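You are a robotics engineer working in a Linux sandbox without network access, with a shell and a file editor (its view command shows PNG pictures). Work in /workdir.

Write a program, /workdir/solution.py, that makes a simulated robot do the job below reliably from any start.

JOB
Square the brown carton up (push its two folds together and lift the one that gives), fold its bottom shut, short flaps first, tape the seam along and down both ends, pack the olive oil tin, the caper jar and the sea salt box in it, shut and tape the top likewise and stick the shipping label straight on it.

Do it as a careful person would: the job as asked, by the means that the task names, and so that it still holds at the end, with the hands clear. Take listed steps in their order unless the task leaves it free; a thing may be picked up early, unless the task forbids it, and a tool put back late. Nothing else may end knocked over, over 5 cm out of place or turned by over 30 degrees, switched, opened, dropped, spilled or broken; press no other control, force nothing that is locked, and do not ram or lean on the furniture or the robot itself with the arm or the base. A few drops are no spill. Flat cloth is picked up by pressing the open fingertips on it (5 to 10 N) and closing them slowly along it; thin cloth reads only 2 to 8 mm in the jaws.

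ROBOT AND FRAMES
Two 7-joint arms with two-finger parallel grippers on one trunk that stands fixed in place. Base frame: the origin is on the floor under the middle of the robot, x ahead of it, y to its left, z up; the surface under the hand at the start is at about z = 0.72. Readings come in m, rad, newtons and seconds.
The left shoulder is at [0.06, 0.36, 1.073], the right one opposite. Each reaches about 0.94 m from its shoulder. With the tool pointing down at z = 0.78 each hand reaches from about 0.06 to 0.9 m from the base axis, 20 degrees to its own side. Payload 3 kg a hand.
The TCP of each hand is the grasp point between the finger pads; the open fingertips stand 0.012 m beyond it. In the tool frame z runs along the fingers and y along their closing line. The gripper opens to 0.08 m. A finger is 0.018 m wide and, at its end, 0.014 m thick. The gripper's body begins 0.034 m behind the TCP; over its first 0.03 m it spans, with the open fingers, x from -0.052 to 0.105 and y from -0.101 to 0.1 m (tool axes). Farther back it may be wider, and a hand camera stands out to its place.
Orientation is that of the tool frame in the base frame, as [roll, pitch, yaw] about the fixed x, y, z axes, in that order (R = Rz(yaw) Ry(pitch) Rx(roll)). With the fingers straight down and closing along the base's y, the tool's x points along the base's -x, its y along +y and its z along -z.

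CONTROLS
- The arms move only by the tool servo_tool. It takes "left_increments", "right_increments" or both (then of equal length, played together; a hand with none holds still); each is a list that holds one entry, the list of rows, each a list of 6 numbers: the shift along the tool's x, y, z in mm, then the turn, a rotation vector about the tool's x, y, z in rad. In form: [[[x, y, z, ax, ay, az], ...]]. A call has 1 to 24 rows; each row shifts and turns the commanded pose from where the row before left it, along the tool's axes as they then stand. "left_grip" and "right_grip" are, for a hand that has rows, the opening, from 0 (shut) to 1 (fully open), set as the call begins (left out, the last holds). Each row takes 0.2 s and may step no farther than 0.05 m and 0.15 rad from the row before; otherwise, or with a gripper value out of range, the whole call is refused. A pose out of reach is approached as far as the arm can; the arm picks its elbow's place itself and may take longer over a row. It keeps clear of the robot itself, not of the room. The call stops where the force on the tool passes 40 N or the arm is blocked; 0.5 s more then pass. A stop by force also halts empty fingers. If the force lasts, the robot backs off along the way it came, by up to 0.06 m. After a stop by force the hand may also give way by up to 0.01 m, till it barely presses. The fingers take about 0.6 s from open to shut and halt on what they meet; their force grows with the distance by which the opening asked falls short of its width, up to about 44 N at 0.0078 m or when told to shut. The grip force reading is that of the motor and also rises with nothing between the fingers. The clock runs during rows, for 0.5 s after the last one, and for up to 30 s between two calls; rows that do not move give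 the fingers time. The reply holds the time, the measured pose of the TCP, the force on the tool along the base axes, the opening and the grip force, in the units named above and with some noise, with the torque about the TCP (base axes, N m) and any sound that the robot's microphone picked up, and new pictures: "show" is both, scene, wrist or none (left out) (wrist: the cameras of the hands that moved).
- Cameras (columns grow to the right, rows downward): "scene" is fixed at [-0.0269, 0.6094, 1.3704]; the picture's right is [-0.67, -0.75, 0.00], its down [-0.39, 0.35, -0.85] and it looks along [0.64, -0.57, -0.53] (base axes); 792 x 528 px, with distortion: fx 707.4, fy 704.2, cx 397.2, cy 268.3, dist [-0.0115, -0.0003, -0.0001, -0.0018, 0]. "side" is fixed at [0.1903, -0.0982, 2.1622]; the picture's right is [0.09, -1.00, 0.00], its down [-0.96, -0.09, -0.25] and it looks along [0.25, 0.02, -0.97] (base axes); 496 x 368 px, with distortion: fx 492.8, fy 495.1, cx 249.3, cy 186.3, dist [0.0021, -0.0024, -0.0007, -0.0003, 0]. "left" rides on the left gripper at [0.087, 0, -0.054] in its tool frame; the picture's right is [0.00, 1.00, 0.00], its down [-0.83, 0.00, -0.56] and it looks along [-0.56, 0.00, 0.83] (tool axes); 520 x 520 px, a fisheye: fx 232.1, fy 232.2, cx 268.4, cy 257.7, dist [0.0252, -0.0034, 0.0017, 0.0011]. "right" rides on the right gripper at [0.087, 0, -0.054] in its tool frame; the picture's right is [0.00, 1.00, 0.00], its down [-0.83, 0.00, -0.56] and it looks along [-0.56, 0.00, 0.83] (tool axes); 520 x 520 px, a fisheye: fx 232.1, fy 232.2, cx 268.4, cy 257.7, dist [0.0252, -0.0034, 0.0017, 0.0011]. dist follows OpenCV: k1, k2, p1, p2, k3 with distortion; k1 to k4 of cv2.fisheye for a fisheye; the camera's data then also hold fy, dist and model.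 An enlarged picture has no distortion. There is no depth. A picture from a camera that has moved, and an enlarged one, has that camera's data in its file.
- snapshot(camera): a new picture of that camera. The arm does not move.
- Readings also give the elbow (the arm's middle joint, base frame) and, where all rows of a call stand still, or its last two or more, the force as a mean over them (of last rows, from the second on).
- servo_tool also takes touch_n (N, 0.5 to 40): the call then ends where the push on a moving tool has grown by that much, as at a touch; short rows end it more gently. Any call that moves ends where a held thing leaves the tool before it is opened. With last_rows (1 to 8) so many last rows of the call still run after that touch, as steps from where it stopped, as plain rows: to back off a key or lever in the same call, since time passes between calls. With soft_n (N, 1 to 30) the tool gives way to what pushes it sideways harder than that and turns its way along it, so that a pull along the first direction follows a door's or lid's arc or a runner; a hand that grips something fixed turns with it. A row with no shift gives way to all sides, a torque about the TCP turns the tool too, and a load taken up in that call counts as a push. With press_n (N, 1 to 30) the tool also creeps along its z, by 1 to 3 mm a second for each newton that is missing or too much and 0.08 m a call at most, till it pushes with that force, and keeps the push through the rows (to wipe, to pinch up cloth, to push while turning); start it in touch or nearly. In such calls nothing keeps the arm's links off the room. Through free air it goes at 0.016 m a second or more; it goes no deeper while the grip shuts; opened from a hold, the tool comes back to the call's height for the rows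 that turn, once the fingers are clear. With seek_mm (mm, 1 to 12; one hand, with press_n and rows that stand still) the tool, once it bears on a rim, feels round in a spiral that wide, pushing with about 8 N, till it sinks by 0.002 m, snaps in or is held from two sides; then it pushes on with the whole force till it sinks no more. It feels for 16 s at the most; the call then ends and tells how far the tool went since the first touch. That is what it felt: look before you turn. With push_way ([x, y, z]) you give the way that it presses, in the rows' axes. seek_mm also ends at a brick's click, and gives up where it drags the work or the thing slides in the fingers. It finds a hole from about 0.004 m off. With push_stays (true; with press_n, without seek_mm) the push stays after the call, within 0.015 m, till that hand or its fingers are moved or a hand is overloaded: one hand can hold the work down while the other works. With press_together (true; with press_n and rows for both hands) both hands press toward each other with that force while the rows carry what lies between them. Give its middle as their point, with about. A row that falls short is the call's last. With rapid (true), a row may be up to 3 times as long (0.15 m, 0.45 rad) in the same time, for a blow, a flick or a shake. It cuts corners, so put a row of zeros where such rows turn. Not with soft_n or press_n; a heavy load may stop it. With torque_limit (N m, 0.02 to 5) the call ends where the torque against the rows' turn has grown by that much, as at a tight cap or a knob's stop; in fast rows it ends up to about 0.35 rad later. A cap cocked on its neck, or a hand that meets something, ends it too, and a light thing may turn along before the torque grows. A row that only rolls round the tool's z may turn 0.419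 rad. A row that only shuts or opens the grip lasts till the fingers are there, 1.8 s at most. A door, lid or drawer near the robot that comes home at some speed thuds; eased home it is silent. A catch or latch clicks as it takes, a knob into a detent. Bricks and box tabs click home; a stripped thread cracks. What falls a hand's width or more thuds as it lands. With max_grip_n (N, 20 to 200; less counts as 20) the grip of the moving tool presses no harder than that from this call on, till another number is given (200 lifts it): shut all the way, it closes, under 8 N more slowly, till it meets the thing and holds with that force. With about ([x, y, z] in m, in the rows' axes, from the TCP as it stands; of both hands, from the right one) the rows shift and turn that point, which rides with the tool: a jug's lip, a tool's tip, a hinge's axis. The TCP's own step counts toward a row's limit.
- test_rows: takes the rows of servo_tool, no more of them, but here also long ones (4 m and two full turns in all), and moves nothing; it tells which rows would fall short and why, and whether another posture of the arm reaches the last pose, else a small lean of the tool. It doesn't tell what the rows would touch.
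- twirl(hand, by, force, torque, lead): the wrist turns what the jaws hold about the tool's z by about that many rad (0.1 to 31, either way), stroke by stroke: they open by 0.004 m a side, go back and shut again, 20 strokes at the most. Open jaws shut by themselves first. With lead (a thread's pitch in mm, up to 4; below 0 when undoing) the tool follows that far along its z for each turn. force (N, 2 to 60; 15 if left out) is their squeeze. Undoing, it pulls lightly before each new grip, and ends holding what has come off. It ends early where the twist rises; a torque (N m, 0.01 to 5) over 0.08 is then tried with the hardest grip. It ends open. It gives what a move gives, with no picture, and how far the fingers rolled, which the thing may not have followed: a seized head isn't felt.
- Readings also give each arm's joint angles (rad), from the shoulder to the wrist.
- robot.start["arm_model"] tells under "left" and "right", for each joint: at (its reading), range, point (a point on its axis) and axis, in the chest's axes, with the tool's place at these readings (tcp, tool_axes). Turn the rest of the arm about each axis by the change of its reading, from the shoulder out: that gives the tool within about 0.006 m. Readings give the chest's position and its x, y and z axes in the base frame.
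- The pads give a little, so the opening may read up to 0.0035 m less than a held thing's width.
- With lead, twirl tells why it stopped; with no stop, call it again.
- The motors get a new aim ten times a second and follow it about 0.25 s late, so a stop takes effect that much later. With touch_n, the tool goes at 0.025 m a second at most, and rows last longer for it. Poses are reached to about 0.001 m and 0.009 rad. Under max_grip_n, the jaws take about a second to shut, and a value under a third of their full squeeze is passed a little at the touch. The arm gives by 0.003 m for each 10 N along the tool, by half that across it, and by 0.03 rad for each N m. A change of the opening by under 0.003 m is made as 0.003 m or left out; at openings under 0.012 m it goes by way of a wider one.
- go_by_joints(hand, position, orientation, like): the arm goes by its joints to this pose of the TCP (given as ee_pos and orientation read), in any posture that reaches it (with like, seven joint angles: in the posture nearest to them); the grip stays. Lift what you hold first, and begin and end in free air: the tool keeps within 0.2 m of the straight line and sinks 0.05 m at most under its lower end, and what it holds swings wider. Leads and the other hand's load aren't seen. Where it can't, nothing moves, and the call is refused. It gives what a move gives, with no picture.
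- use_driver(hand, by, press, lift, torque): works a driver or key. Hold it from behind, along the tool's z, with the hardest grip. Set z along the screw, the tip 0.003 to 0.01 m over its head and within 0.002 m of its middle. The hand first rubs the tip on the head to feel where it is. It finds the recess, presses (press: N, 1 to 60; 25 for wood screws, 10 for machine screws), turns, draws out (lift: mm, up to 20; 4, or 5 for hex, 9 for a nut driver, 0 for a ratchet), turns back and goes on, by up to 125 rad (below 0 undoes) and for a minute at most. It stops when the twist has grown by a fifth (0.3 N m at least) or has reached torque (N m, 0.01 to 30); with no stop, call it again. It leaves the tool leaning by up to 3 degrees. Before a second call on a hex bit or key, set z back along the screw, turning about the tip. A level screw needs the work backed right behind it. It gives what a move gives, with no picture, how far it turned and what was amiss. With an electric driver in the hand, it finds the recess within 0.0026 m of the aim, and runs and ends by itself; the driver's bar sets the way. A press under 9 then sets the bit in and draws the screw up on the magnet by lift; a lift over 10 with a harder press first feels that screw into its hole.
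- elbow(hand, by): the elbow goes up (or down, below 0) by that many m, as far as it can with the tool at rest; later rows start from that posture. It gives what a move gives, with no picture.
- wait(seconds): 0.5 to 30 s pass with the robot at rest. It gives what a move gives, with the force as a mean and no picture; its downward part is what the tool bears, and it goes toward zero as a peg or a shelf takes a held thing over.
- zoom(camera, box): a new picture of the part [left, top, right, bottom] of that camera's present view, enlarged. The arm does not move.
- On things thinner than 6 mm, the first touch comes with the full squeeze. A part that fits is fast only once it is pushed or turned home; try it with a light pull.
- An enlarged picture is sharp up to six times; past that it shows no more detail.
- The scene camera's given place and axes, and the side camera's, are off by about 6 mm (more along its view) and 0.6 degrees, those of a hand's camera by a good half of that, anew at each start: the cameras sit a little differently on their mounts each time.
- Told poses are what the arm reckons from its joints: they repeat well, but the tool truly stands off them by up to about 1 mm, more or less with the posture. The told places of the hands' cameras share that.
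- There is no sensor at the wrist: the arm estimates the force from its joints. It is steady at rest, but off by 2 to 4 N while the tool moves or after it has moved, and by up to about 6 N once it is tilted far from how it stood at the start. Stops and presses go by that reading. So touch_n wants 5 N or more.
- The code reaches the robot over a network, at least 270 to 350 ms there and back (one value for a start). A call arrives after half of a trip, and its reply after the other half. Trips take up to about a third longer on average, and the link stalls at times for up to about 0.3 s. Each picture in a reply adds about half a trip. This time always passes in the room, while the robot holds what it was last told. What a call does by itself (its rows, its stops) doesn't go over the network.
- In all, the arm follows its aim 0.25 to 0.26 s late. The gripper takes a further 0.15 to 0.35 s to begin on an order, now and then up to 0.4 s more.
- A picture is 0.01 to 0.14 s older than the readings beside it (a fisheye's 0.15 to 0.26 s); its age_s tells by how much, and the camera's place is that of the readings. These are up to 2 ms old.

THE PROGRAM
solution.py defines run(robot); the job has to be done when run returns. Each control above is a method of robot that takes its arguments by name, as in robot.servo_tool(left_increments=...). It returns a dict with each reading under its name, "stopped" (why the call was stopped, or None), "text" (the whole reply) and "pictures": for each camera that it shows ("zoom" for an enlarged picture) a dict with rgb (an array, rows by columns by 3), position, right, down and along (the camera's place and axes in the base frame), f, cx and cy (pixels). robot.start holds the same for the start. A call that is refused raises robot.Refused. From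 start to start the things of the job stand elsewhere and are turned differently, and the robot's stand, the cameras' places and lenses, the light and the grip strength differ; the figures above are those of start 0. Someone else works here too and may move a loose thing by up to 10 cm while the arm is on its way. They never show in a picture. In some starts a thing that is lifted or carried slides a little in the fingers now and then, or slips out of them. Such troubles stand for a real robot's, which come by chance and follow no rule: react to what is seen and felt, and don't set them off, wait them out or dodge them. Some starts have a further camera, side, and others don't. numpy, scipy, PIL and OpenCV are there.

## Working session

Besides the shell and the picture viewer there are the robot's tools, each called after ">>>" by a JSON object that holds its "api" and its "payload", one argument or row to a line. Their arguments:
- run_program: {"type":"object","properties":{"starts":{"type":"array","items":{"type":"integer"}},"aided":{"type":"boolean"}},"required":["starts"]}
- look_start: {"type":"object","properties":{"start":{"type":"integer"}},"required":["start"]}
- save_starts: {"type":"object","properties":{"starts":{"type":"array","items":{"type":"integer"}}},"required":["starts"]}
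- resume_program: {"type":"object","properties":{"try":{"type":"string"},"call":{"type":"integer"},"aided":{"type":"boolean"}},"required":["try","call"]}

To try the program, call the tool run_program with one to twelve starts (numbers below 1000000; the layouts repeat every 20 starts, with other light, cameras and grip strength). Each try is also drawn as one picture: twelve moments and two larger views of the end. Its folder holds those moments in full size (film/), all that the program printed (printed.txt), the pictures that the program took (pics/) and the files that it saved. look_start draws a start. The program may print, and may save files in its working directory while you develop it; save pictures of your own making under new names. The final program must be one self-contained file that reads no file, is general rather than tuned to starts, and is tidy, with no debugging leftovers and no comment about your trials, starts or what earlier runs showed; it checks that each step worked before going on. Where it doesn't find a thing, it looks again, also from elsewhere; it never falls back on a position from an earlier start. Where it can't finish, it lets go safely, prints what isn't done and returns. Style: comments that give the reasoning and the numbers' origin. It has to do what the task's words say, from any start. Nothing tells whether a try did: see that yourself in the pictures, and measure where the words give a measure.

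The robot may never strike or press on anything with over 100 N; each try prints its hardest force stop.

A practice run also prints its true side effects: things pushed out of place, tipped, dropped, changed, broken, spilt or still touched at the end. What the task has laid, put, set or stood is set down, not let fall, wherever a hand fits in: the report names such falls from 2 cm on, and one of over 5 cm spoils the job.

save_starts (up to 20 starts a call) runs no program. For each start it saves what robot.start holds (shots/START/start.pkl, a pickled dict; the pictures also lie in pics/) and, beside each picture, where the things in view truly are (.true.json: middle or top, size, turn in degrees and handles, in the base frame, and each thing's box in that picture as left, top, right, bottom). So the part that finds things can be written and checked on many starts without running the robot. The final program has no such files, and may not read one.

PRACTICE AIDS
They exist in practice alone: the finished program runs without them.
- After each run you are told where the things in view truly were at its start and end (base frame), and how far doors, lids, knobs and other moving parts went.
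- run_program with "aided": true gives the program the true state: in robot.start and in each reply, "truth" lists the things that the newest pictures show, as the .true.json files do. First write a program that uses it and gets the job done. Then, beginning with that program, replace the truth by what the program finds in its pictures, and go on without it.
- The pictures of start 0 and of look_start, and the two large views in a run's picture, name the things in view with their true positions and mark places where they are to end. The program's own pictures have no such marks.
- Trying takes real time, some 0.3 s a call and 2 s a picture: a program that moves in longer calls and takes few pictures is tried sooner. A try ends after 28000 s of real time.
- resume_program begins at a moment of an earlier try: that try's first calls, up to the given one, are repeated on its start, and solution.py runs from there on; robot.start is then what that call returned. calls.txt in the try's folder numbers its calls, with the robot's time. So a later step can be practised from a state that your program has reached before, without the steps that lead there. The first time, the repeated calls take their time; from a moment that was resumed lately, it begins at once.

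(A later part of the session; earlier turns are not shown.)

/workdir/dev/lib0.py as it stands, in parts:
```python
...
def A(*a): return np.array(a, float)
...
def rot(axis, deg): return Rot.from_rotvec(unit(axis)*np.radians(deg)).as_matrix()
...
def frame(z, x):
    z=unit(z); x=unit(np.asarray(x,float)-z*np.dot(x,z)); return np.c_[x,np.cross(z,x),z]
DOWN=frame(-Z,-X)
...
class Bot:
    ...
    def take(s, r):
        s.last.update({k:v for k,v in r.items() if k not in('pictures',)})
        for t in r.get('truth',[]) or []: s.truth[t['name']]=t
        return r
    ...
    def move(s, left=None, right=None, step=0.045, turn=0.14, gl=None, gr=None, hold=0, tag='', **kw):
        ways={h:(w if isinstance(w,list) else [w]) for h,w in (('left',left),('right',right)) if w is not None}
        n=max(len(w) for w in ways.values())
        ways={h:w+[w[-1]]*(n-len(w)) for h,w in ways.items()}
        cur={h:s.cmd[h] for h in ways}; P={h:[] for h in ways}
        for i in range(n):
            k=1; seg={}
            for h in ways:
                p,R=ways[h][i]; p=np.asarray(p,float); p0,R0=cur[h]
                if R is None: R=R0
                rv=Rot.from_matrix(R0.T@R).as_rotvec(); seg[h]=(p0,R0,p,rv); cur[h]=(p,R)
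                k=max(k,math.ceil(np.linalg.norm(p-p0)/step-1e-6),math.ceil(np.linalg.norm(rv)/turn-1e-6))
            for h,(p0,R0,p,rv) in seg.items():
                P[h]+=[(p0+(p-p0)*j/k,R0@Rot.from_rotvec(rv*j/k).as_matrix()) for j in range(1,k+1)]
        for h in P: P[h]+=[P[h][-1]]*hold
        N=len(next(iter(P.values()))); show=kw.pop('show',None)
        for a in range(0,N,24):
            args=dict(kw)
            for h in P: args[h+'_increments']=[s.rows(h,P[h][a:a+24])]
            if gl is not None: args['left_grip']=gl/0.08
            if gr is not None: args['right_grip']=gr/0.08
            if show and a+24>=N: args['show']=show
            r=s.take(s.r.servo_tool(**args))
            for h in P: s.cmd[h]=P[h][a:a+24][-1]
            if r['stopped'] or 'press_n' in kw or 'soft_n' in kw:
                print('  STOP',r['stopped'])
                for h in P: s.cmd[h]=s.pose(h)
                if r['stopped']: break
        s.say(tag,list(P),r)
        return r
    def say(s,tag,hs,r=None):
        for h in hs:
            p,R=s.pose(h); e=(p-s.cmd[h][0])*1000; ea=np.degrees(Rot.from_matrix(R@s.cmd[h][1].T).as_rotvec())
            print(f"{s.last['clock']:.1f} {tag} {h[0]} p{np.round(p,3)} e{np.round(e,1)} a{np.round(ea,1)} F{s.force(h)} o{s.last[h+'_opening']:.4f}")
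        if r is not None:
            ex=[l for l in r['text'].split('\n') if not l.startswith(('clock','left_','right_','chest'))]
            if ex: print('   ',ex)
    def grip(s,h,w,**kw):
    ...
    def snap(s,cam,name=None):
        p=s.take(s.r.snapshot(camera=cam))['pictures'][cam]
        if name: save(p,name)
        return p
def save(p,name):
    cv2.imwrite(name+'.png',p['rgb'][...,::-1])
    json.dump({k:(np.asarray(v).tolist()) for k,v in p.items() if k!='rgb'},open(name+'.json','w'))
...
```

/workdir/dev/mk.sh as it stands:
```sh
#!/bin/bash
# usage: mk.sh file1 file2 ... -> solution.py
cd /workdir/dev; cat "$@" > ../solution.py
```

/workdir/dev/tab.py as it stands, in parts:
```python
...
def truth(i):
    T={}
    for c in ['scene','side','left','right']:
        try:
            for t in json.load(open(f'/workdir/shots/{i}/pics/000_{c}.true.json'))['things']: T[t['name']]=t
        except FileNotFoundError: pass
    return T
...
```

View /tmp/a.jpg

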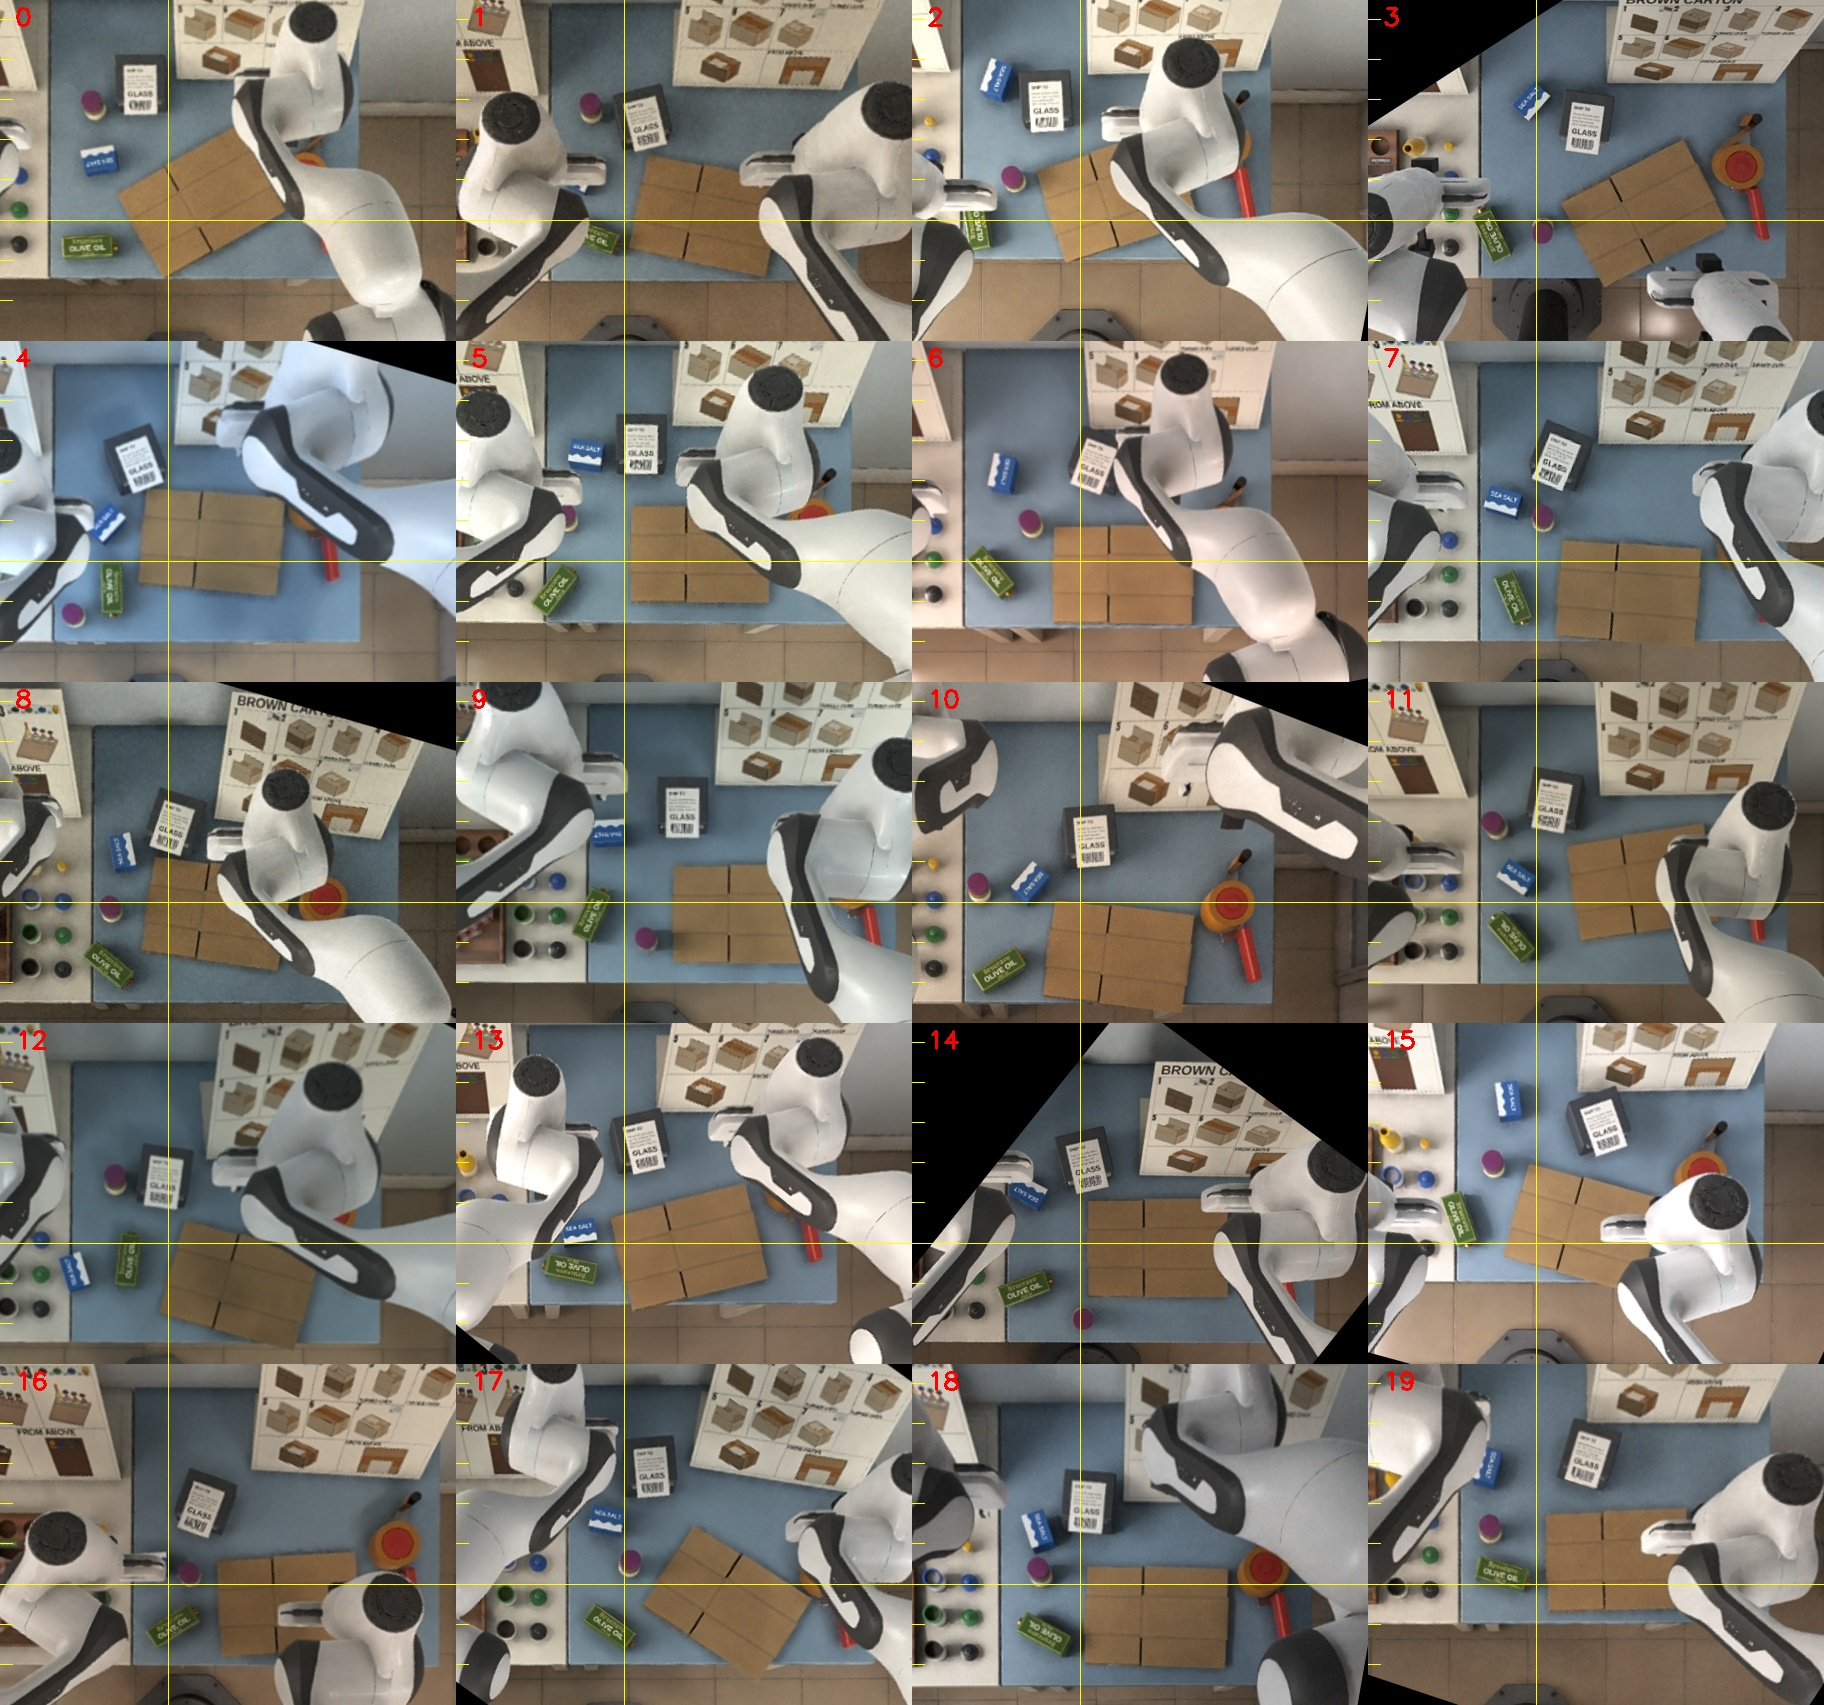

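```bash
cd /workdir; python3 - <<'E'
s=open('dev/lib0.py').read()
s=s.replace("""            ex=[l for l in r['text'].split('\\n') if not l.startswith(('clock','left_','right_','chest'))]""","""            ex=[l for l in r['text'].split('\\n') if not l.startswith(('clock','left_','right_','chest')) and 'joints allow' not in l]""")
s=s.replace("""            if r['stopped'] or 'press_n' in kw or 'soft_n' in kw:
                print('  STOP',r['stopped'])""","""            if r['stopped'] or 'press_n' in kw or 'soft_n' in kw or 'out of reach' in r['text']:
                if r['stopped']: print('  STOP',r['stopped'])""")
s=s.replace("""def save(p,name):""","""    def state(s,tag='',cams=('scene',),name=None):
        s.truth={}
        for c in cams: s.snap(c,name and name+'_'+c)
        t=s.truth.get('brown carton'); o=f'   [{tag}] '
        if t: o+=f"C{t['centre']} yaw{t['yaw']} tilt{t['tilt']} "
        for k in sorted(s.truth):
            if 'now' in s.truth[k] and 'carton' in k: o+=''.join(w[0] if w!='back' else 'k' for w in k.split()[2:])+f"={s.truth[k]['now']:.0f} "
        print(o)
def save(p,name):""")
open('dev/lib0.py','w').write(s)
E
cat > dev/e2.py <<'E'
T=0.72
def run(robot):
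    b=Bot(robot)
    c=np.array(b.truth['brown carton']['centre']); c[2]=T
    mid=c+A(0,-0.07,0)
    b.move(right=(mid+A(0,0,0.04),DOWN),tag='over')
    b.move(right=(mid+A(0,0,0.012),DOWN),touch_n=5,step=0.005,tag='touch')
    b.take(robot.wait(seconds=0.5)); b.say('w',['right'])
    b.state('pressed')
    p=b.cmd['right'][0]
    b.move(right=(p+A(0,0.05,0),DOWN),step=0.01,tag='slide')
    b.move(right=(p+A(0,0.05,0.08),DOWN),tag='up')
    b.state('slid')
    c=np.array(b.truth['brown carton']['centre']); c[2]=T
    RL=frame(-Z,Y); RR=frame(-Z,-Y)
    L=c+A(0,0.105+0.009+0.012,0.012+0.001); R=c+A(0,-0.245-0.009-0.012,0.012+0.001)
    b.move(left=(L+A(0,0,0.15),RL),right=(R+A(0,0,0.15),RR),gl=0.05,gr=0.05,tag='above')
    b.move(left=(L,RL),right=(R,RR),step=0.02,tag='down')
    b.move(left=(L+A(0,-0.010,0),RL),tag='lin')
    b.move(right=(R+A(0,0.03,0),RR),touch_n=5,step=0.002,tag='rin')
    b.take(robot.wait(seconds=0.5)); b.say('w',['left','right'])
    b.state('pinched',name='a0')
    p0=b.cmd['right'][0]+A(0,0.001,0)
    def arc(a): return p0+0.14*A(0,np.cos(np.radians(2))-np.cos(np.radians(a)),np.sin(np.radians(a))-np.sin(np.radians(2)))
    a0=2
    for a in (10,20,40,60):
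        b.move(right=[(arc(x),RR) for x in np.arange(a0+2,a+0.1,2)],hold=2,tag=f'arc{a}'); b.say('',['left']); a0=a
        b.state(str(a),name=f'a{a}')
    b.move(right=(b.cmd['right'][0]+A(0,-0.06,0.03),RR),step=0.01,tag='rel')
    b.state('released',name='rel')
    b.take(robot.wait(seconds=10))
    b.state('later')
E
dev/mk.sh lib0.py e2.py
```

```text
(no output)
```

>>> {"api": "run_program", "payload": {
  "starts": [5],
  "aided": true
}}

```text
start 5: the program ran to its end; ended at 46 s after 25 calls; force stops 1, the hardest at 46 N; side effects: none; picture: runs/004_start5/film.png
truly, at the start (base frame, m): brown carton middle [0.518, -0.125, 0.722], turned -90.0 degrees; olive oil tin middle [0.422, 0.16, 0.74], turned -38.0 degrees; brown carton inside top [0.473, -0.125, 0.793], turned -90.0 degrees; caper jar middle [0.596, 0.136, 0.753], turned -19.0 degrees; sea salt box middle [0.755, 0.088, 0.74], turned -99.0 degrees; shipping label middle [0.743, -0.045, 0.795], turned -90.0 degrees; brown carton back top flap middle [0.604, -0.265, 0.731], turned to 0.0 degrees (shut 90.0, open 0.0); brown carton back wall middle [0.518, -0.265, 0.731], turned to 178.0 degrees (shut 90.0, open 0.0); brown carton front top flap middle [0.604, -0.125, 0.722], turned to 0.0 degrees (shut 90.0, open 0.0); green lid middle [0.513, 0.265, 0.732], turned -90.0 degrees; brown carton right top flap middle [0.6, -0.3, 0.724], turned to -0.0 degrees (shut 90.0, open 0.0); brown carton left top flap middle [0.6, -0.09, 0.728], turned to 0.0 degrees (shut 90.0, open 0.0); blue lid middle [0.598, 0.265, 0.732], turned -90.0 degrees; brown carton right wall middle [0.518, -0.3, 0.724], turned to 2.0 degrees (shut 90.0, open 0.0); brown carton left wall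 middle [0.518, -0.09, 0.728], turned to 2.0 degrees (shut 90.0, open 0.0); black lid middle [0.428, 0.265, 0.732], turned -90.0 degrees
truly, at the end (base frame, m): brown carton middle [0.52, -0.109, 0.722], turned -90.0 degrees; olive oil tin middle [0.422, 0.16, 0.74], turned -38.0 degrees; brown carton inside top [0.476, -0.108, 0.794], turned -90.0 degrees; caper jar middle [0.596, 0.136, 0.753], turned -19.0 degrees; sea salt box middle [0.755, 0.088, 0.74], turned -99.0 degrees; shipping label middle [0.743, -0.045, 0.795], turned -90.0 degrees; brown carton left wall middle [0.52, -0.073, 0.728], turned to 2.0 degrees (shut 90.0, open 0.0); brown carton left top flap middle [0.603, -0.074, 0.728], turned to 0.2 degrees (shut 90.0, open 0.0); brown carton left bottom flap middle [0.438, -0.073, 0.728], turned to 0.2 degrees (shut 90.0, open 0.0); brown carton front top flap middle [0.607, -0.109, 0.722], turned to 0.1 degrees (shut 90.0, open 0.0); brown carton front bottom flap middle [0.434, -0.108, 0.722], turned to -0.0 degrees (shut 90.0, open 0.0); red tape gun middle [0.552, -0.477, 0.749], turned 9.0 degrees; brown carton right wall middle [0.52, -0.284, 0.724], turned to 2.0 degrees (shut 90.0, open 0.0); brown carton right bottom flap middle [0.437, -0.283, 0.724], turned to 0.1 degrees (shut 90.0, open 0.0); brown carton right top flap middle [0.602, -0.284, 0.724], turned to 0.1 degrees (shut 90.0, open 0.0); brown carton back wall middle [0.52, -0.248, 0.731], turned to 178.0 degrees (shut 90.0, open 0.0)
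truly, parts that move: brown carton back top flap turns from 90 (shut) to 0 (open) degrees: 0 at the start, 0 to 0 on the way, 0 at the end; brown carton back wall turns from 90 (shut) to 0 (open) degrees: 178 at the start, 178 to 178 on the way, 178 at the end; brown carton front top flap turns from 90 (shut) to 0 (open) degrees: 0 at the start, 0 to 0.1 on the way, 0.1 at the end; brown carton right top flap turns from 90 (shut) to 0 (open) degrees: -0 at the start, -0 to 0.1 on the way, 0.1 at the end; brown carton left top flap turns from 90 (shut) to 0 (open) degrees: 0 at the start, 0 to 0.2 on the way, 0.2 at the end; brown carton right wall turns from 90 (shut) to 0 (open) degrees: 2 at the start, 2 to 2 on the way, 2 at the end; brown carton left wall turns from 90 (shut) to 0 (open) degrees: 2 at the start, 2 to 2 on the way, 2 at the end; brown carton back bottom flap turns from 90 (shut) to 0 (open) degrees: 0 at the start, 0 to 0 on the way, 0 at the end
ow lies on the row's line, as far along as the tool got
18.8 rin r p[ 0.518 -0.375  0.733] e[0. 0. 0.] a[0. 0. 0.] F[-1.1 -2.   1.7] o0.0499
    ["stopped in row 10 (right hand): the force on the tool changed by as much as was asked; the commanded pose now lies on the row's line, as far along as the tool got"]
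20.1 w l p[ 0.518 -0.007  0.733] e[0.  1.1 0. ] a[ 0.1 -0.1 -0.1] F[ 0.  -2.1  0.1] o0.0499
20.1 w r p[ 0.518 -0.375  0.733] e[0. 0. 0.] a[0.  0.  0.1] F[-1.  -1.4  1.7] o0.0499
   [pinched] C[0.518, -0.121, 0.722] yaw-90.0 tilt0 kbf=0 ktf=0 kw=178 ftf=0 lbf=0 ltf=0 lw=2 rbf=-0 rw=2 
22.6 arc10 r p[ 0.519 -0.373  0.752] e[ 0.5 -0.8 -0. ] a[-0.2  0.   0.1] F[-1.6 -4.8  1.2] o0.0499
22.6  l p[ 0.518 -0.005  0.733] e[0.4 2.6 0.1] a[ 0.2 -0.1  0. ] F[-0.5  1.8  0.4] o0.0499
   [10] C[0.518, -0.119, 0.727] yaw-90.0 tilt3 kw=178 fbf=0 ftf=0 lbf=0 ltf=0 lw=2 rbf=-0 rtf=-0 rw=2 
25.4 arc20 r p[ 0.518 -0.369  0.776] e[-0.1 -2.8  0.7] a[-0.3 -0.  -0.1] F[  0.5 -11.9   0.7] o0.0499
25.4  l p[ 0.519 -0.004  0.733] e[0.6 4.5 0.1] a[ 0.3 -0.1  0. ] F[-0.3  6.1  0.8] o0.0499
   [20] C[0.518, -0.117, 0.735] yaw-90.0 tilt7 kw=178 fbf=0 ftf=0 lbf=0 ltf=0 lw=2 rbf=-0 rtf=-0 rw=2 
29.2 arc40 r p[ 0.519 -0.352  0.822] e[  1.  -10.3   3.7] a[-0.6 -0.  -0.3] F[ -1.1 -31.6   7.3] o0.0499
29.2  l p[0.52  0.004 0.733] e[ 2.3 12.3 -0.1] a[ 0.9 -0.1  0. ] F[-1.4 23.9  3.8] o0.0499
   [40] C[0.52, -0.107, 0.748] yaw-90.0 tilt15 ktf=0 kw=178 fbf=0 ftf=0 lbf=0 ltf=0 lw=2 rbf=-0 rtf=-0 rw=2 
  STOP stopped in row 5 (right hand): the force on the tool passed its limit at 46 N (the readings are from after the stop); the commanded pose is now the measured one
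31.4 arc60 r p[ 0.52  -0.344  0.834] e[0. 0. 0.] a[0. 0. 0.] F[-0.5 -1.4 -0.5] o0.0499
    ['stops so far: 1, the hardest at 46 N', 'stopped in row 5 (right hand): the force on the tool passed its limit at 46 N (the readings are from after the stop); the commanded pose is now the measured one']
31.4  l p[0.52  0.007 0.732] e[ 2.4 14.7 -0.5] a[ 1.2  0.1 -0.1] F[ 0.6 -1.7 -0.6] o0.0499
   [60] C[0.52, -0.109, 0.722] yaw-90.0 tilt0 kw=178 fbf=-0 ftf=0 lbf=0 ltf=0 lw=2 rbf=0 rtf=0 rw=2 
34.2 rel r p[ 0.52  -0.405  0.865] e[ 0.2 -0.9  0.9] a[-0.1 -0.1 -0.4] F[ 1.  -0.6  2.3] o0.0499
    ['stops so far: 1, the hardest at 46 N']
   [released] C[0.52, -0.109, 0.722] yaw-90.0 tilt0 kw=178 fbf=-0 ftf=0 lbf=0 ltf=0 lw=2 rbf=0 rtf=0 rw=2 
   [later] C[0.52, -0.109, 0.722] yaw-90.0 tilt0 kw=178 fbf=-0 ftf=0 lbf=0 ltf=0 lw=2 rbf=0 rtf=0 rw=2
```

```bash
cd /workdir/runs/004_start5; head -20 printed.txt | cut -c1-200; python3 -c "
import cv2,numpy as np
ims=[cv2.imread(n+'_scene.png') for n in ['a0','a20','a40','a60']]
cv2.imwrite('/tmp/a.png',np.vstack([np.hstack(ims[:2]),np.hstack(ims[2:])]))"
```

```text
1.9 over r p[ 0.517 -0.194  0.759] e[-0.7  0.8 -0.6] a[-0. -0.  0.] F[-1.3 -3.2  2.1] o0.0800
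  STOP stopped in row 5 (right hand): the force on the tool changed by as much as was asked; the commanded pose now lies on the row's line, as far along as the tool got
3.8 touch r p[ 0.518 -0.194  0.744] e[0. 0. 0.] a[0. 0. 0.] F[-0.8 -0.9  1.6] o0.0800
    ["stopped in row 5 (right hand): the force on the tool changed by as much as was asked; the commanded pose now lies on the row's line, as far along as the tool got"]
5.1 w r p[ 0.518 -0.194  0.745] e[ 0.  -0.1  0.1] a[0. 0. 0.] F[-1.1 -1.   1.8] o0.0800
   [pressed] C[0.518, -0.125, 0.722] yaw-90.0 tilt0 kbf=0 ktf=0 kw=178 fbf=0 ftf=0 lbf=0 ltf=0 lw=2 rbf=-0 rw=2 
7.5 slide r p[ 0.518 -0.144  0.745] e[0.  0.1 0.1] a[-0.1  0.  -0.1] F[-0.4 -1.9  1.3] o0.0800
8.7 up r p[ 0.518 -0.145  0.824] e[-0.2 -0.7 -0.5] a[-0.  -0.1  0. ] F[ 0.8 -0.1  1.3] o0.0800
   [slid] C[0.518, -0.124, 0.722] yaw-90.0 tilt0 kbf=0 ktf=0 kw=178 fbf=0 ftf=0 lbf=0 ltf=0 lw=2 rbf=-0 rw=2 
12.4 above l p[0.518 0.002 0.883] e[ 0.1 -0.5 -0.1] a[ 0.2 -0.1 -0.4] F[ 2.  -0.3  0.3] o0.0499
12.4 above r p[ 0.519 -0.39   0.884] e[ 0.6 -0.2  0.5] a[ 0.4 -0.1  0.4] F[ 1.2 -0.2  0.3] o0.0499
14.8 down l p[0.519 0.002 0.733] e[ 0.6 -0.   0.2] a[ 0.1 -0.1 -0.1] F[ 1.5 -1.2  1.6] o0.0499
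14.8 down r p[ 0.519 -0.39   0.733] e[ 0.7  0.2 -0.2] a[ 0.3 -0.1  0.2] F[-0.6 -0.4  3.1] o0.0499
15.9 lin l p[ 0.518 -0.008  0.733] e[-0.1 -0.   0.4] a[ 0.1 -0.1 -0.1] F[ 0.4 -2.   1.7] o0.0499
  STOP stopped in row 10 (right hand): the force on the tool changed by as much as was asked; the commanded pose now lies on the row's line, as far along as the tool got
18.8 rin r p[ 0.518 -0.375  0.733] e[0. 0. 0.] a[0. 0. 0.] F[-1.1 -2.   1.7] o0.0499
    ["stopped in row 10 (right hand): the force on the tool changed by as much as was asked; the commanded pose now lies on the row's line, as far along as the tool got"]
20.1 w l p[ 0.518 -0.007  0.733] e[0.  1.1 0. ] a[ 0.1 -0.1 -0.1] F[ 0.  -2.1  0.1] o0.0499
20.1 w r p[ 0.518 -0.375  0.733] e[0. 0. 0.] a[0.  0.  0.1] F[-1.  -1.4  1.7] o0.0499
   [pinched] C[0.518, -0.121, 0.722] yaw-90.0 tilt0 kbf=0 ktf=0 kw=178 ftf=0 lbf=0 ltf=0 lw=2 rbf=-0 rw=2 
```

View /tmp/a.png

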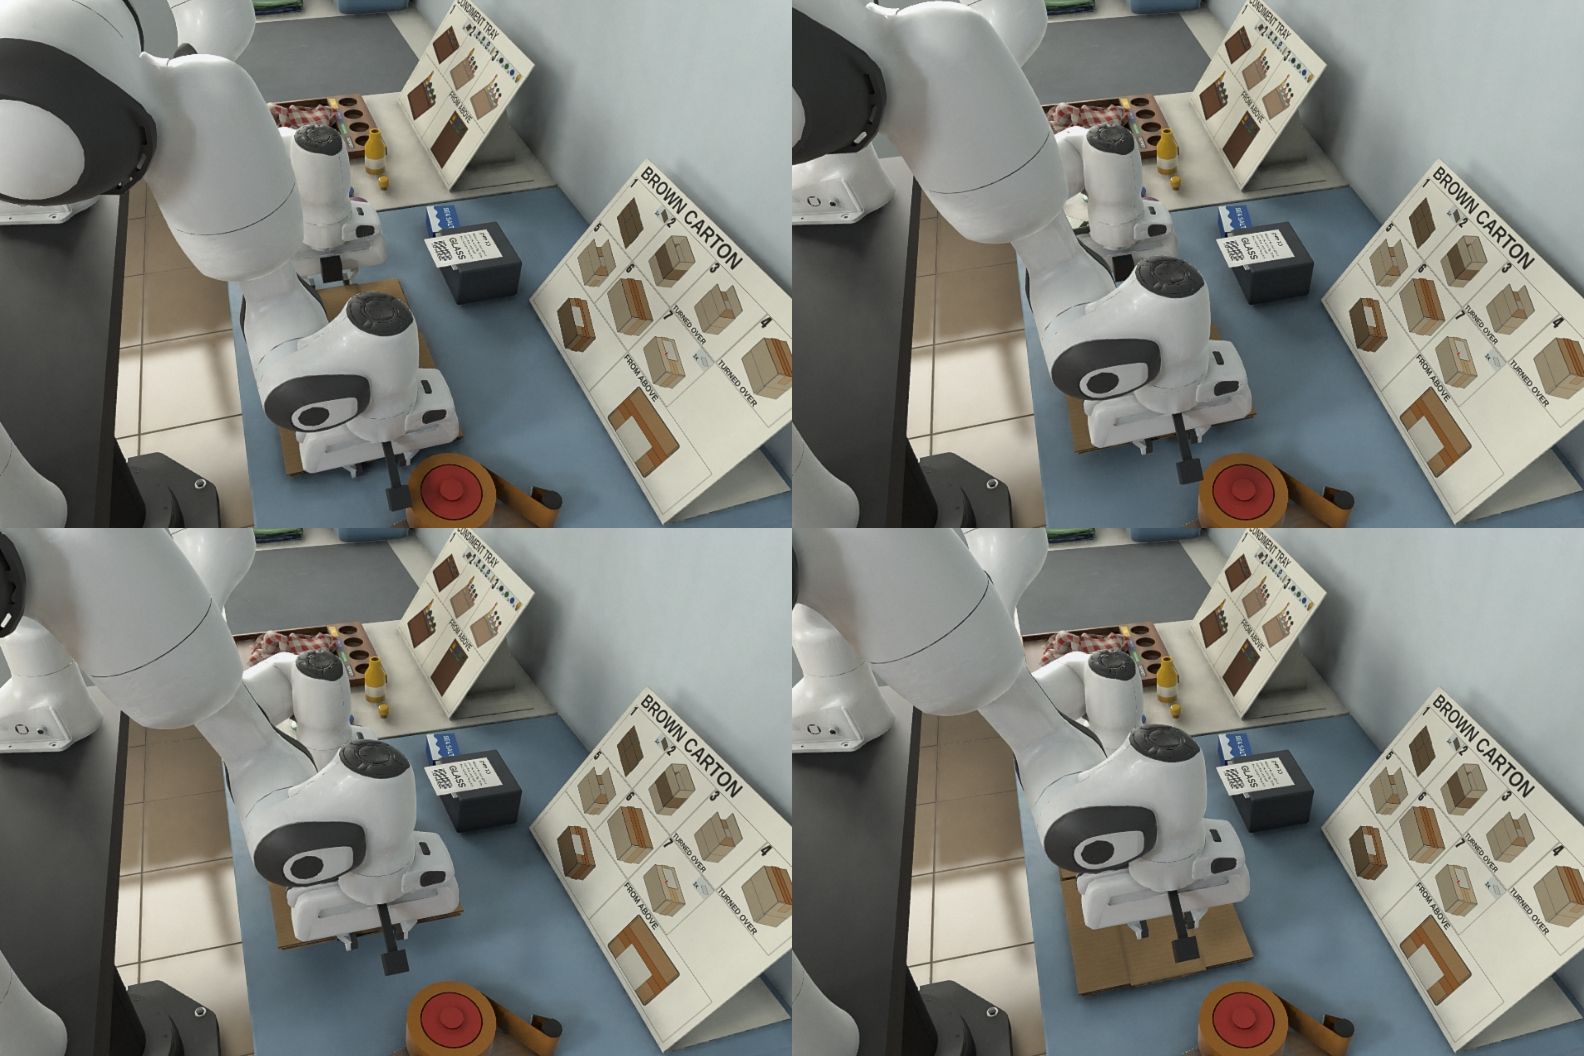

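```bash
cd /workdir; sed -i "s/\['now'\]:.0f}/['now']:.1f}/" dev/lib0.py; cat > dev/e3.py <<'E'
T=0.72
def run(robot):
    b=Bot(robot)
    c=np.array(b.truth['brown carton']['centre']); c[2]=T
    mid=c+A(0,-0.07,0)
    b.move(right=(mid+A(0,0,0.04),DOWN),tag='over')
    b.move(right=(mid+A(0,0,0.0225),DOWN),tag='touch',hold=3)
    p=b.cmd['right'][0]
    b.move(right=(p+A(0,0.06,0),DOWN),step=0.01,tag='slide')
    b.move(right=(p+A(0,0.06,0.08),DOWN),tag='up')
    b.state('slid')
    def corner(side,lean,pt):
        # tool pose whose inner lower finger edge is at pt; lean outward
        R=rot(X,-side*lean)@frame(-Z,side*Y)
        return pt-R@A(-0.009,0,0.012),R
    for (ll,lh,rl,rh) in [(0,0.001,0,0.001),(8,0.003,8,0.009),(8,0.001,0,0.0095),(8,0.003,8,0.007)]:
        print('CONFIG',ll,lh,rl,rh)
        c=np.array(b.truth['brown carton']['centre']); c[2]=T
        L=lambda d,z=0: corner(1,ll,c+A(0,0.105-d,lh+z)); R=lambda d,z=0: corner(-1,rl,c+A(0,-0.245+d,rh+z))
        b.move(left=L(-0.01,0.06),right=R(-0.01,0.06),gl=0.05,gr=0.05,tag='above')
        b.move(left=L(-0.01),right=R(-0.01),step=0.02,tag='down')
        for d,z in [(0.005,0),(0.010,0),(0.015,0),(0.015,0.004),(0.015,0.010),(0.016,0.02)]:
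            b.move(left=L(d),right=R(d,z),step=0.002,hold=2,tag=f'{d} {z}')
            b.state()
            if b.truth['brown carton back wall']['now']<170: break
        b.move(left=L(-0.01),right=R(-0.01),step=0.005,tag='out')
        b.move(left=L(-0.01,0.06),right=R(-0.01,0.06))
        b.state()
        if b.truth['brown carton back wall']['now']<170: break
E
dev/mk.sh lib0.py e3.py
```

```text
(no output)
```

>>> {"api": "run_program", "payload": {
  "starts": [5],
  "aided": true
}}

```text
start 5: the program ran to its end; ended at 103 s after 73 calls; force stops 3, the hardest at 73 N; side effects: none; picture: runs/005_start5/film.png
truly, at the start (base frame, m): brown carton middle [0.518, -0.125, 0.722], turned -90.0 degrees; olive oil tin middle [0.422, 0.16, 0.74], turned -38.0 degrees; brown carton inside top [0.473, -0.125, 0.793], turned -90.0 degrees; caper jar middle [0.596, 0.136, 0.753], turned -19.0 degrees; sea salt box middle [0.755, 0.088, 0.74], turned -99.0 degrees; shipping label middle [0.743, -0.045, 0.795], turned -90.0 degrees; brown carton back top flap middle [0.604, -0.265, 0.731], turned to 0.0 degrees (shut 90.0, open 0.0); brown carton back wall middle [0.518, -0.265, 0.731], turned to 178.0 degrees (shut 90.0, open 0.0); brown carton front top flap middle [0.604, -0.125, 0.722], turned to 0.0 degrees (shut 90.0, open 0.0); green lid middle [0.513, 0.265, 0.732], turned -90.0 degrees; brown carton right top flap middle [0.6, -0.3, 0.724], turned to -0.0 degrees (shut 90.0, open 0.0); brown carton left top flap middle [0.6, -0.09, 0.728], turned to 0.0 degrees (shut 90.0, open 0.0); blue lid middle [0.598, 0.265, 0.732], turned -90.0 degrees; brown carton right wall middle [0.518, -0.3, 0.724], turned to 2.0 degrees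 (shut 90.0, open 0.0); brown carton left wall middle [0.518, -0.09, 0.728], turned to 2.0 degrees (shut 90.0, open 0.0); black lid middle [0.428, 0.265, 0.732], turned -90.0 degrees
truly, at the end (base frame, m): brown carton middle [0.521, -0.142, 0.722], turned -90.0 degrees; olive oil tin middle [0.422, 0.16, 0.74], turned -38.0 degrees; brown carton inside top [0.477, -0.142, 0.793], turned -90.0 degrees; caper jar middle [0.596, 0.136, 0.753], turned -19.0 degrees; sea salt box middle [0.755, 0.088, 0.74], turned -99.0 degrees; shipping label middle [0.743, -0.045, 0.795], turned -90.0 degrees; brown carton right wall middle [0.521, -0.317, 0.724], turned to 2.0 degrees (shut 90.0, open 0.0); red tape gun middle [0.552, -0.481, 0.749], turned 8.0 degrees; brown carton left wall middle [0.522, -0.107, 0.728], turned to 2.0 degrees (shut 90.0, open 0.0); brown carton back wall middle [0.521, -0.282, 0.731], turned to 178.0 degrees (shut 90.0, open 0.0); brown carton right bottom flap middle [0.439, -0.317, 0.724], turned to 0.0 degrees (shut 90.0, open 0.0); brown carton right top flap middle [0.604, -0.317, 0.724], turned to 0.0 degrees (shut 90.0, open 0.0); brown carton left bottom flap middle [0.439, -0.106, 0.728], turned to 0.0 degrees (shut 90.0, open 0.0); brown carton left top flap middle [0.604, -0.107, 0.728], turned to 0.0 degrees (shut 90.0, open 0.0); brown carton back bottom flap middle [0.435, -0.281, 0.731], turned to 0.0 degrees (shut 90.0, open 0.0); brown carton back top flap middle [0.608, -0.282, 0.731], turned to 0.0 degrees (shut 90.0, open 0.0)
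truly, parts that move: brown carton back top flap turns from 90 (shut) to 0 (open) degrees: 0 at the start, 0 to 0 on the way, 0 at the end; brown carton back wall turns from 90 (shut) to 0 (open) degrees: 178 at the start, 166.7 to 178 on the way, 178 at the end; brown carton front top flap turns from 90 (shut) to 0 (open) degrees: 0 at the start, 0 to 0.1 on the way, 0.1 at the end; brown carton right top flap turns from 90 (shut) to 0 (open) degrees: -0 at the start, -0 to -0 on the way, 0 at the end; brown carton left top flap turns from 90 (shut) to 0 (open) degrees: 0 at the start, 0 to 0 on the way, 0 at the end; brown carton right wall turns from 90 (shut) to 0 (open) degrees: 2 at the start, 2 to 13.4 on the way, 2 at the end; brown carton left wall turns from 90 (shut) to 0 (open) degrees: 2 at the start, 2 to 13.4 on the way, 2 at the end; brown carton back bottom flap turns from 90 (shut) to 0 (open) degrees: 0 at the start, 0 to 0 on the way, 0 at the end
t at 73 N']
   [] C[0.521, -0.124, 0.722] yaw-90.0 tilt0 kbf=0.0 ktf=0.0 kw=177.8 fbf=0.2 ftf=0.1 lbf=0.0 ltf=0.0 lw=2.2 rbf=-0.0 
89.1 0.015 0 l p[ 0.523 -0.009  0.733] e[ 3.  15.7 -0.6] a[ 1.1  0.2 -0. ] F[ 0.1 35.8  5.3] o0.0499
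89.1 0.015 0 r p[ 0.522 -0.379  0.739] e[  1.8 -13.1   1.5] a[-0.9 -0.  -0.5] F[ -0.8 -38.    1.2] o0.0499
    ['stops so far: 2, the hardest at 73 N']
   [] C[0.521, -0.124, 0.722] yaw-90.0 tilt0 kbf=0.0 ktf=0.0 kw=177.7 fbf=0.2 ftf=0.1 lbf=0.0 ltf=0.0 lw=2.3 rbf=-0.0 
  STOP stopped in row 4 (right hand): the force on the tool passed its limit at 40 N (the readings are from after the stop); the commanded pose is now the measured one
91.7 0.015 0.004 l p[ 0.523 -0.009  0.733] e[0. 0. 0.] a[0. 0. 0.] F[ 1.2 -1.5 -0.6] o0.0499
91.7 0.015 0.004 r p[ 0.522 -0.378  0.744] e[0. 0. 0.] a[0. 0. 0.] F[ 0.  -2.4 -0.1] o0.0499
    ['stops so far: 3, the hardest at 73 N', 'stopped in row 4 (right hand): the force on the tool passed its limit at 40 N (the readings are from after the stop); the commanded pose is now the measured one']
   [] C[0.522, -0.125, 0.722] yaw-90.0 tilt0 kbf=0.0 ktf=0.0 kw=178.0 lbf=0.0 ltf=0.0 lw=2.0 rbf=-0.0 rtf=-0.0 rw=2.0 
95.0 0.015 0.01 l p[ 0.52  -0.024  0.733] e[-0.3  0.7 -0.3] a[ 0.  -0.1  0.1] F[ 1.5 -2.7  0.7] o0.0499
95.0 0.015 0.01 r p[ 0.52  -0.366  0.748] e[ 0.  -0.3  0.1] a[0.2 0.2 0.1] F[-0.1 -0.6  2.2] o0.0499
    ['stops so far: 3, the hardest at 73 N']
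   [] C[0.521, -0.139, 0.722] yaw-90.0 tilt0 kbf=0.0 ktf=0.0 kw=178.0 lbf=0.0 ltf=0.0 lw=2.0 rbf=-0.0 rtf=-0.0 rw=2.0 
97.9 0.016 0.02 l p[ 0.52  -0.025  0.733] e[ 0.4  0.7 -0.3] a[ 0.  -0.1  0. ] F[ 0.8 -2.3  0.4] o0.0499
97.9 0.016 0.02 r p[ 0.52  -0.365  0.757] e[-0.2 -0.6 -0.5] a[0.2 0.2 0.1] F[-0.8 -1.8  0.7] o0.0499
    ['stops so far: 3, the hardest at 73 N']
   [] C[0.521, -0.14, 0.722] yaw-90.0 tilt0 kbf=0.0 ktf=0.0 kw=178.0 lbf=0.0 ltf=0.0 lw=2.0 rbf=-0.0 rtf=-0.0 rw=2.0 
100.7 out l p[0.52  0.001 0.733] e[-0.2  0.5 -0.3] a[ 0.  -0.1  0.1] F[ 1.4 -1.3  1.1] o0.0499
100.7 out r p[ 0.521 -0.39   0.739] e[0.8 0.4 1.6] a[0.2 0.  0.3] F[-1.1  2.5  5.4] o0.0499
    ['stops so far: 3, the hardest at 73 N']
101.9  l p[0.519 0.001 0.794] e[-0.7  0.6 -0.1] a[ 0.  -0.1  0. ] F[ 2.1 -1.1  1. ] o0.0499
101.9  r p[ 0.519 -0.391  0.797] e[-0.6 -0.7 -0.2] a[0.2 0.2 0. ] F[-0.5 -1.2  1.8] o0.0499
    ['stops so far: 3, the hardest at 73 N']
   [] C[0.521, -0.142, 0.722] yaw-90.0 tilt0 kbf=0.0 ktf=0.0 kw=178.0 lbf=0.0 ltf=0.0 lw=2.0 rbf=0.0 rtf=0.0 rw=2.0
```

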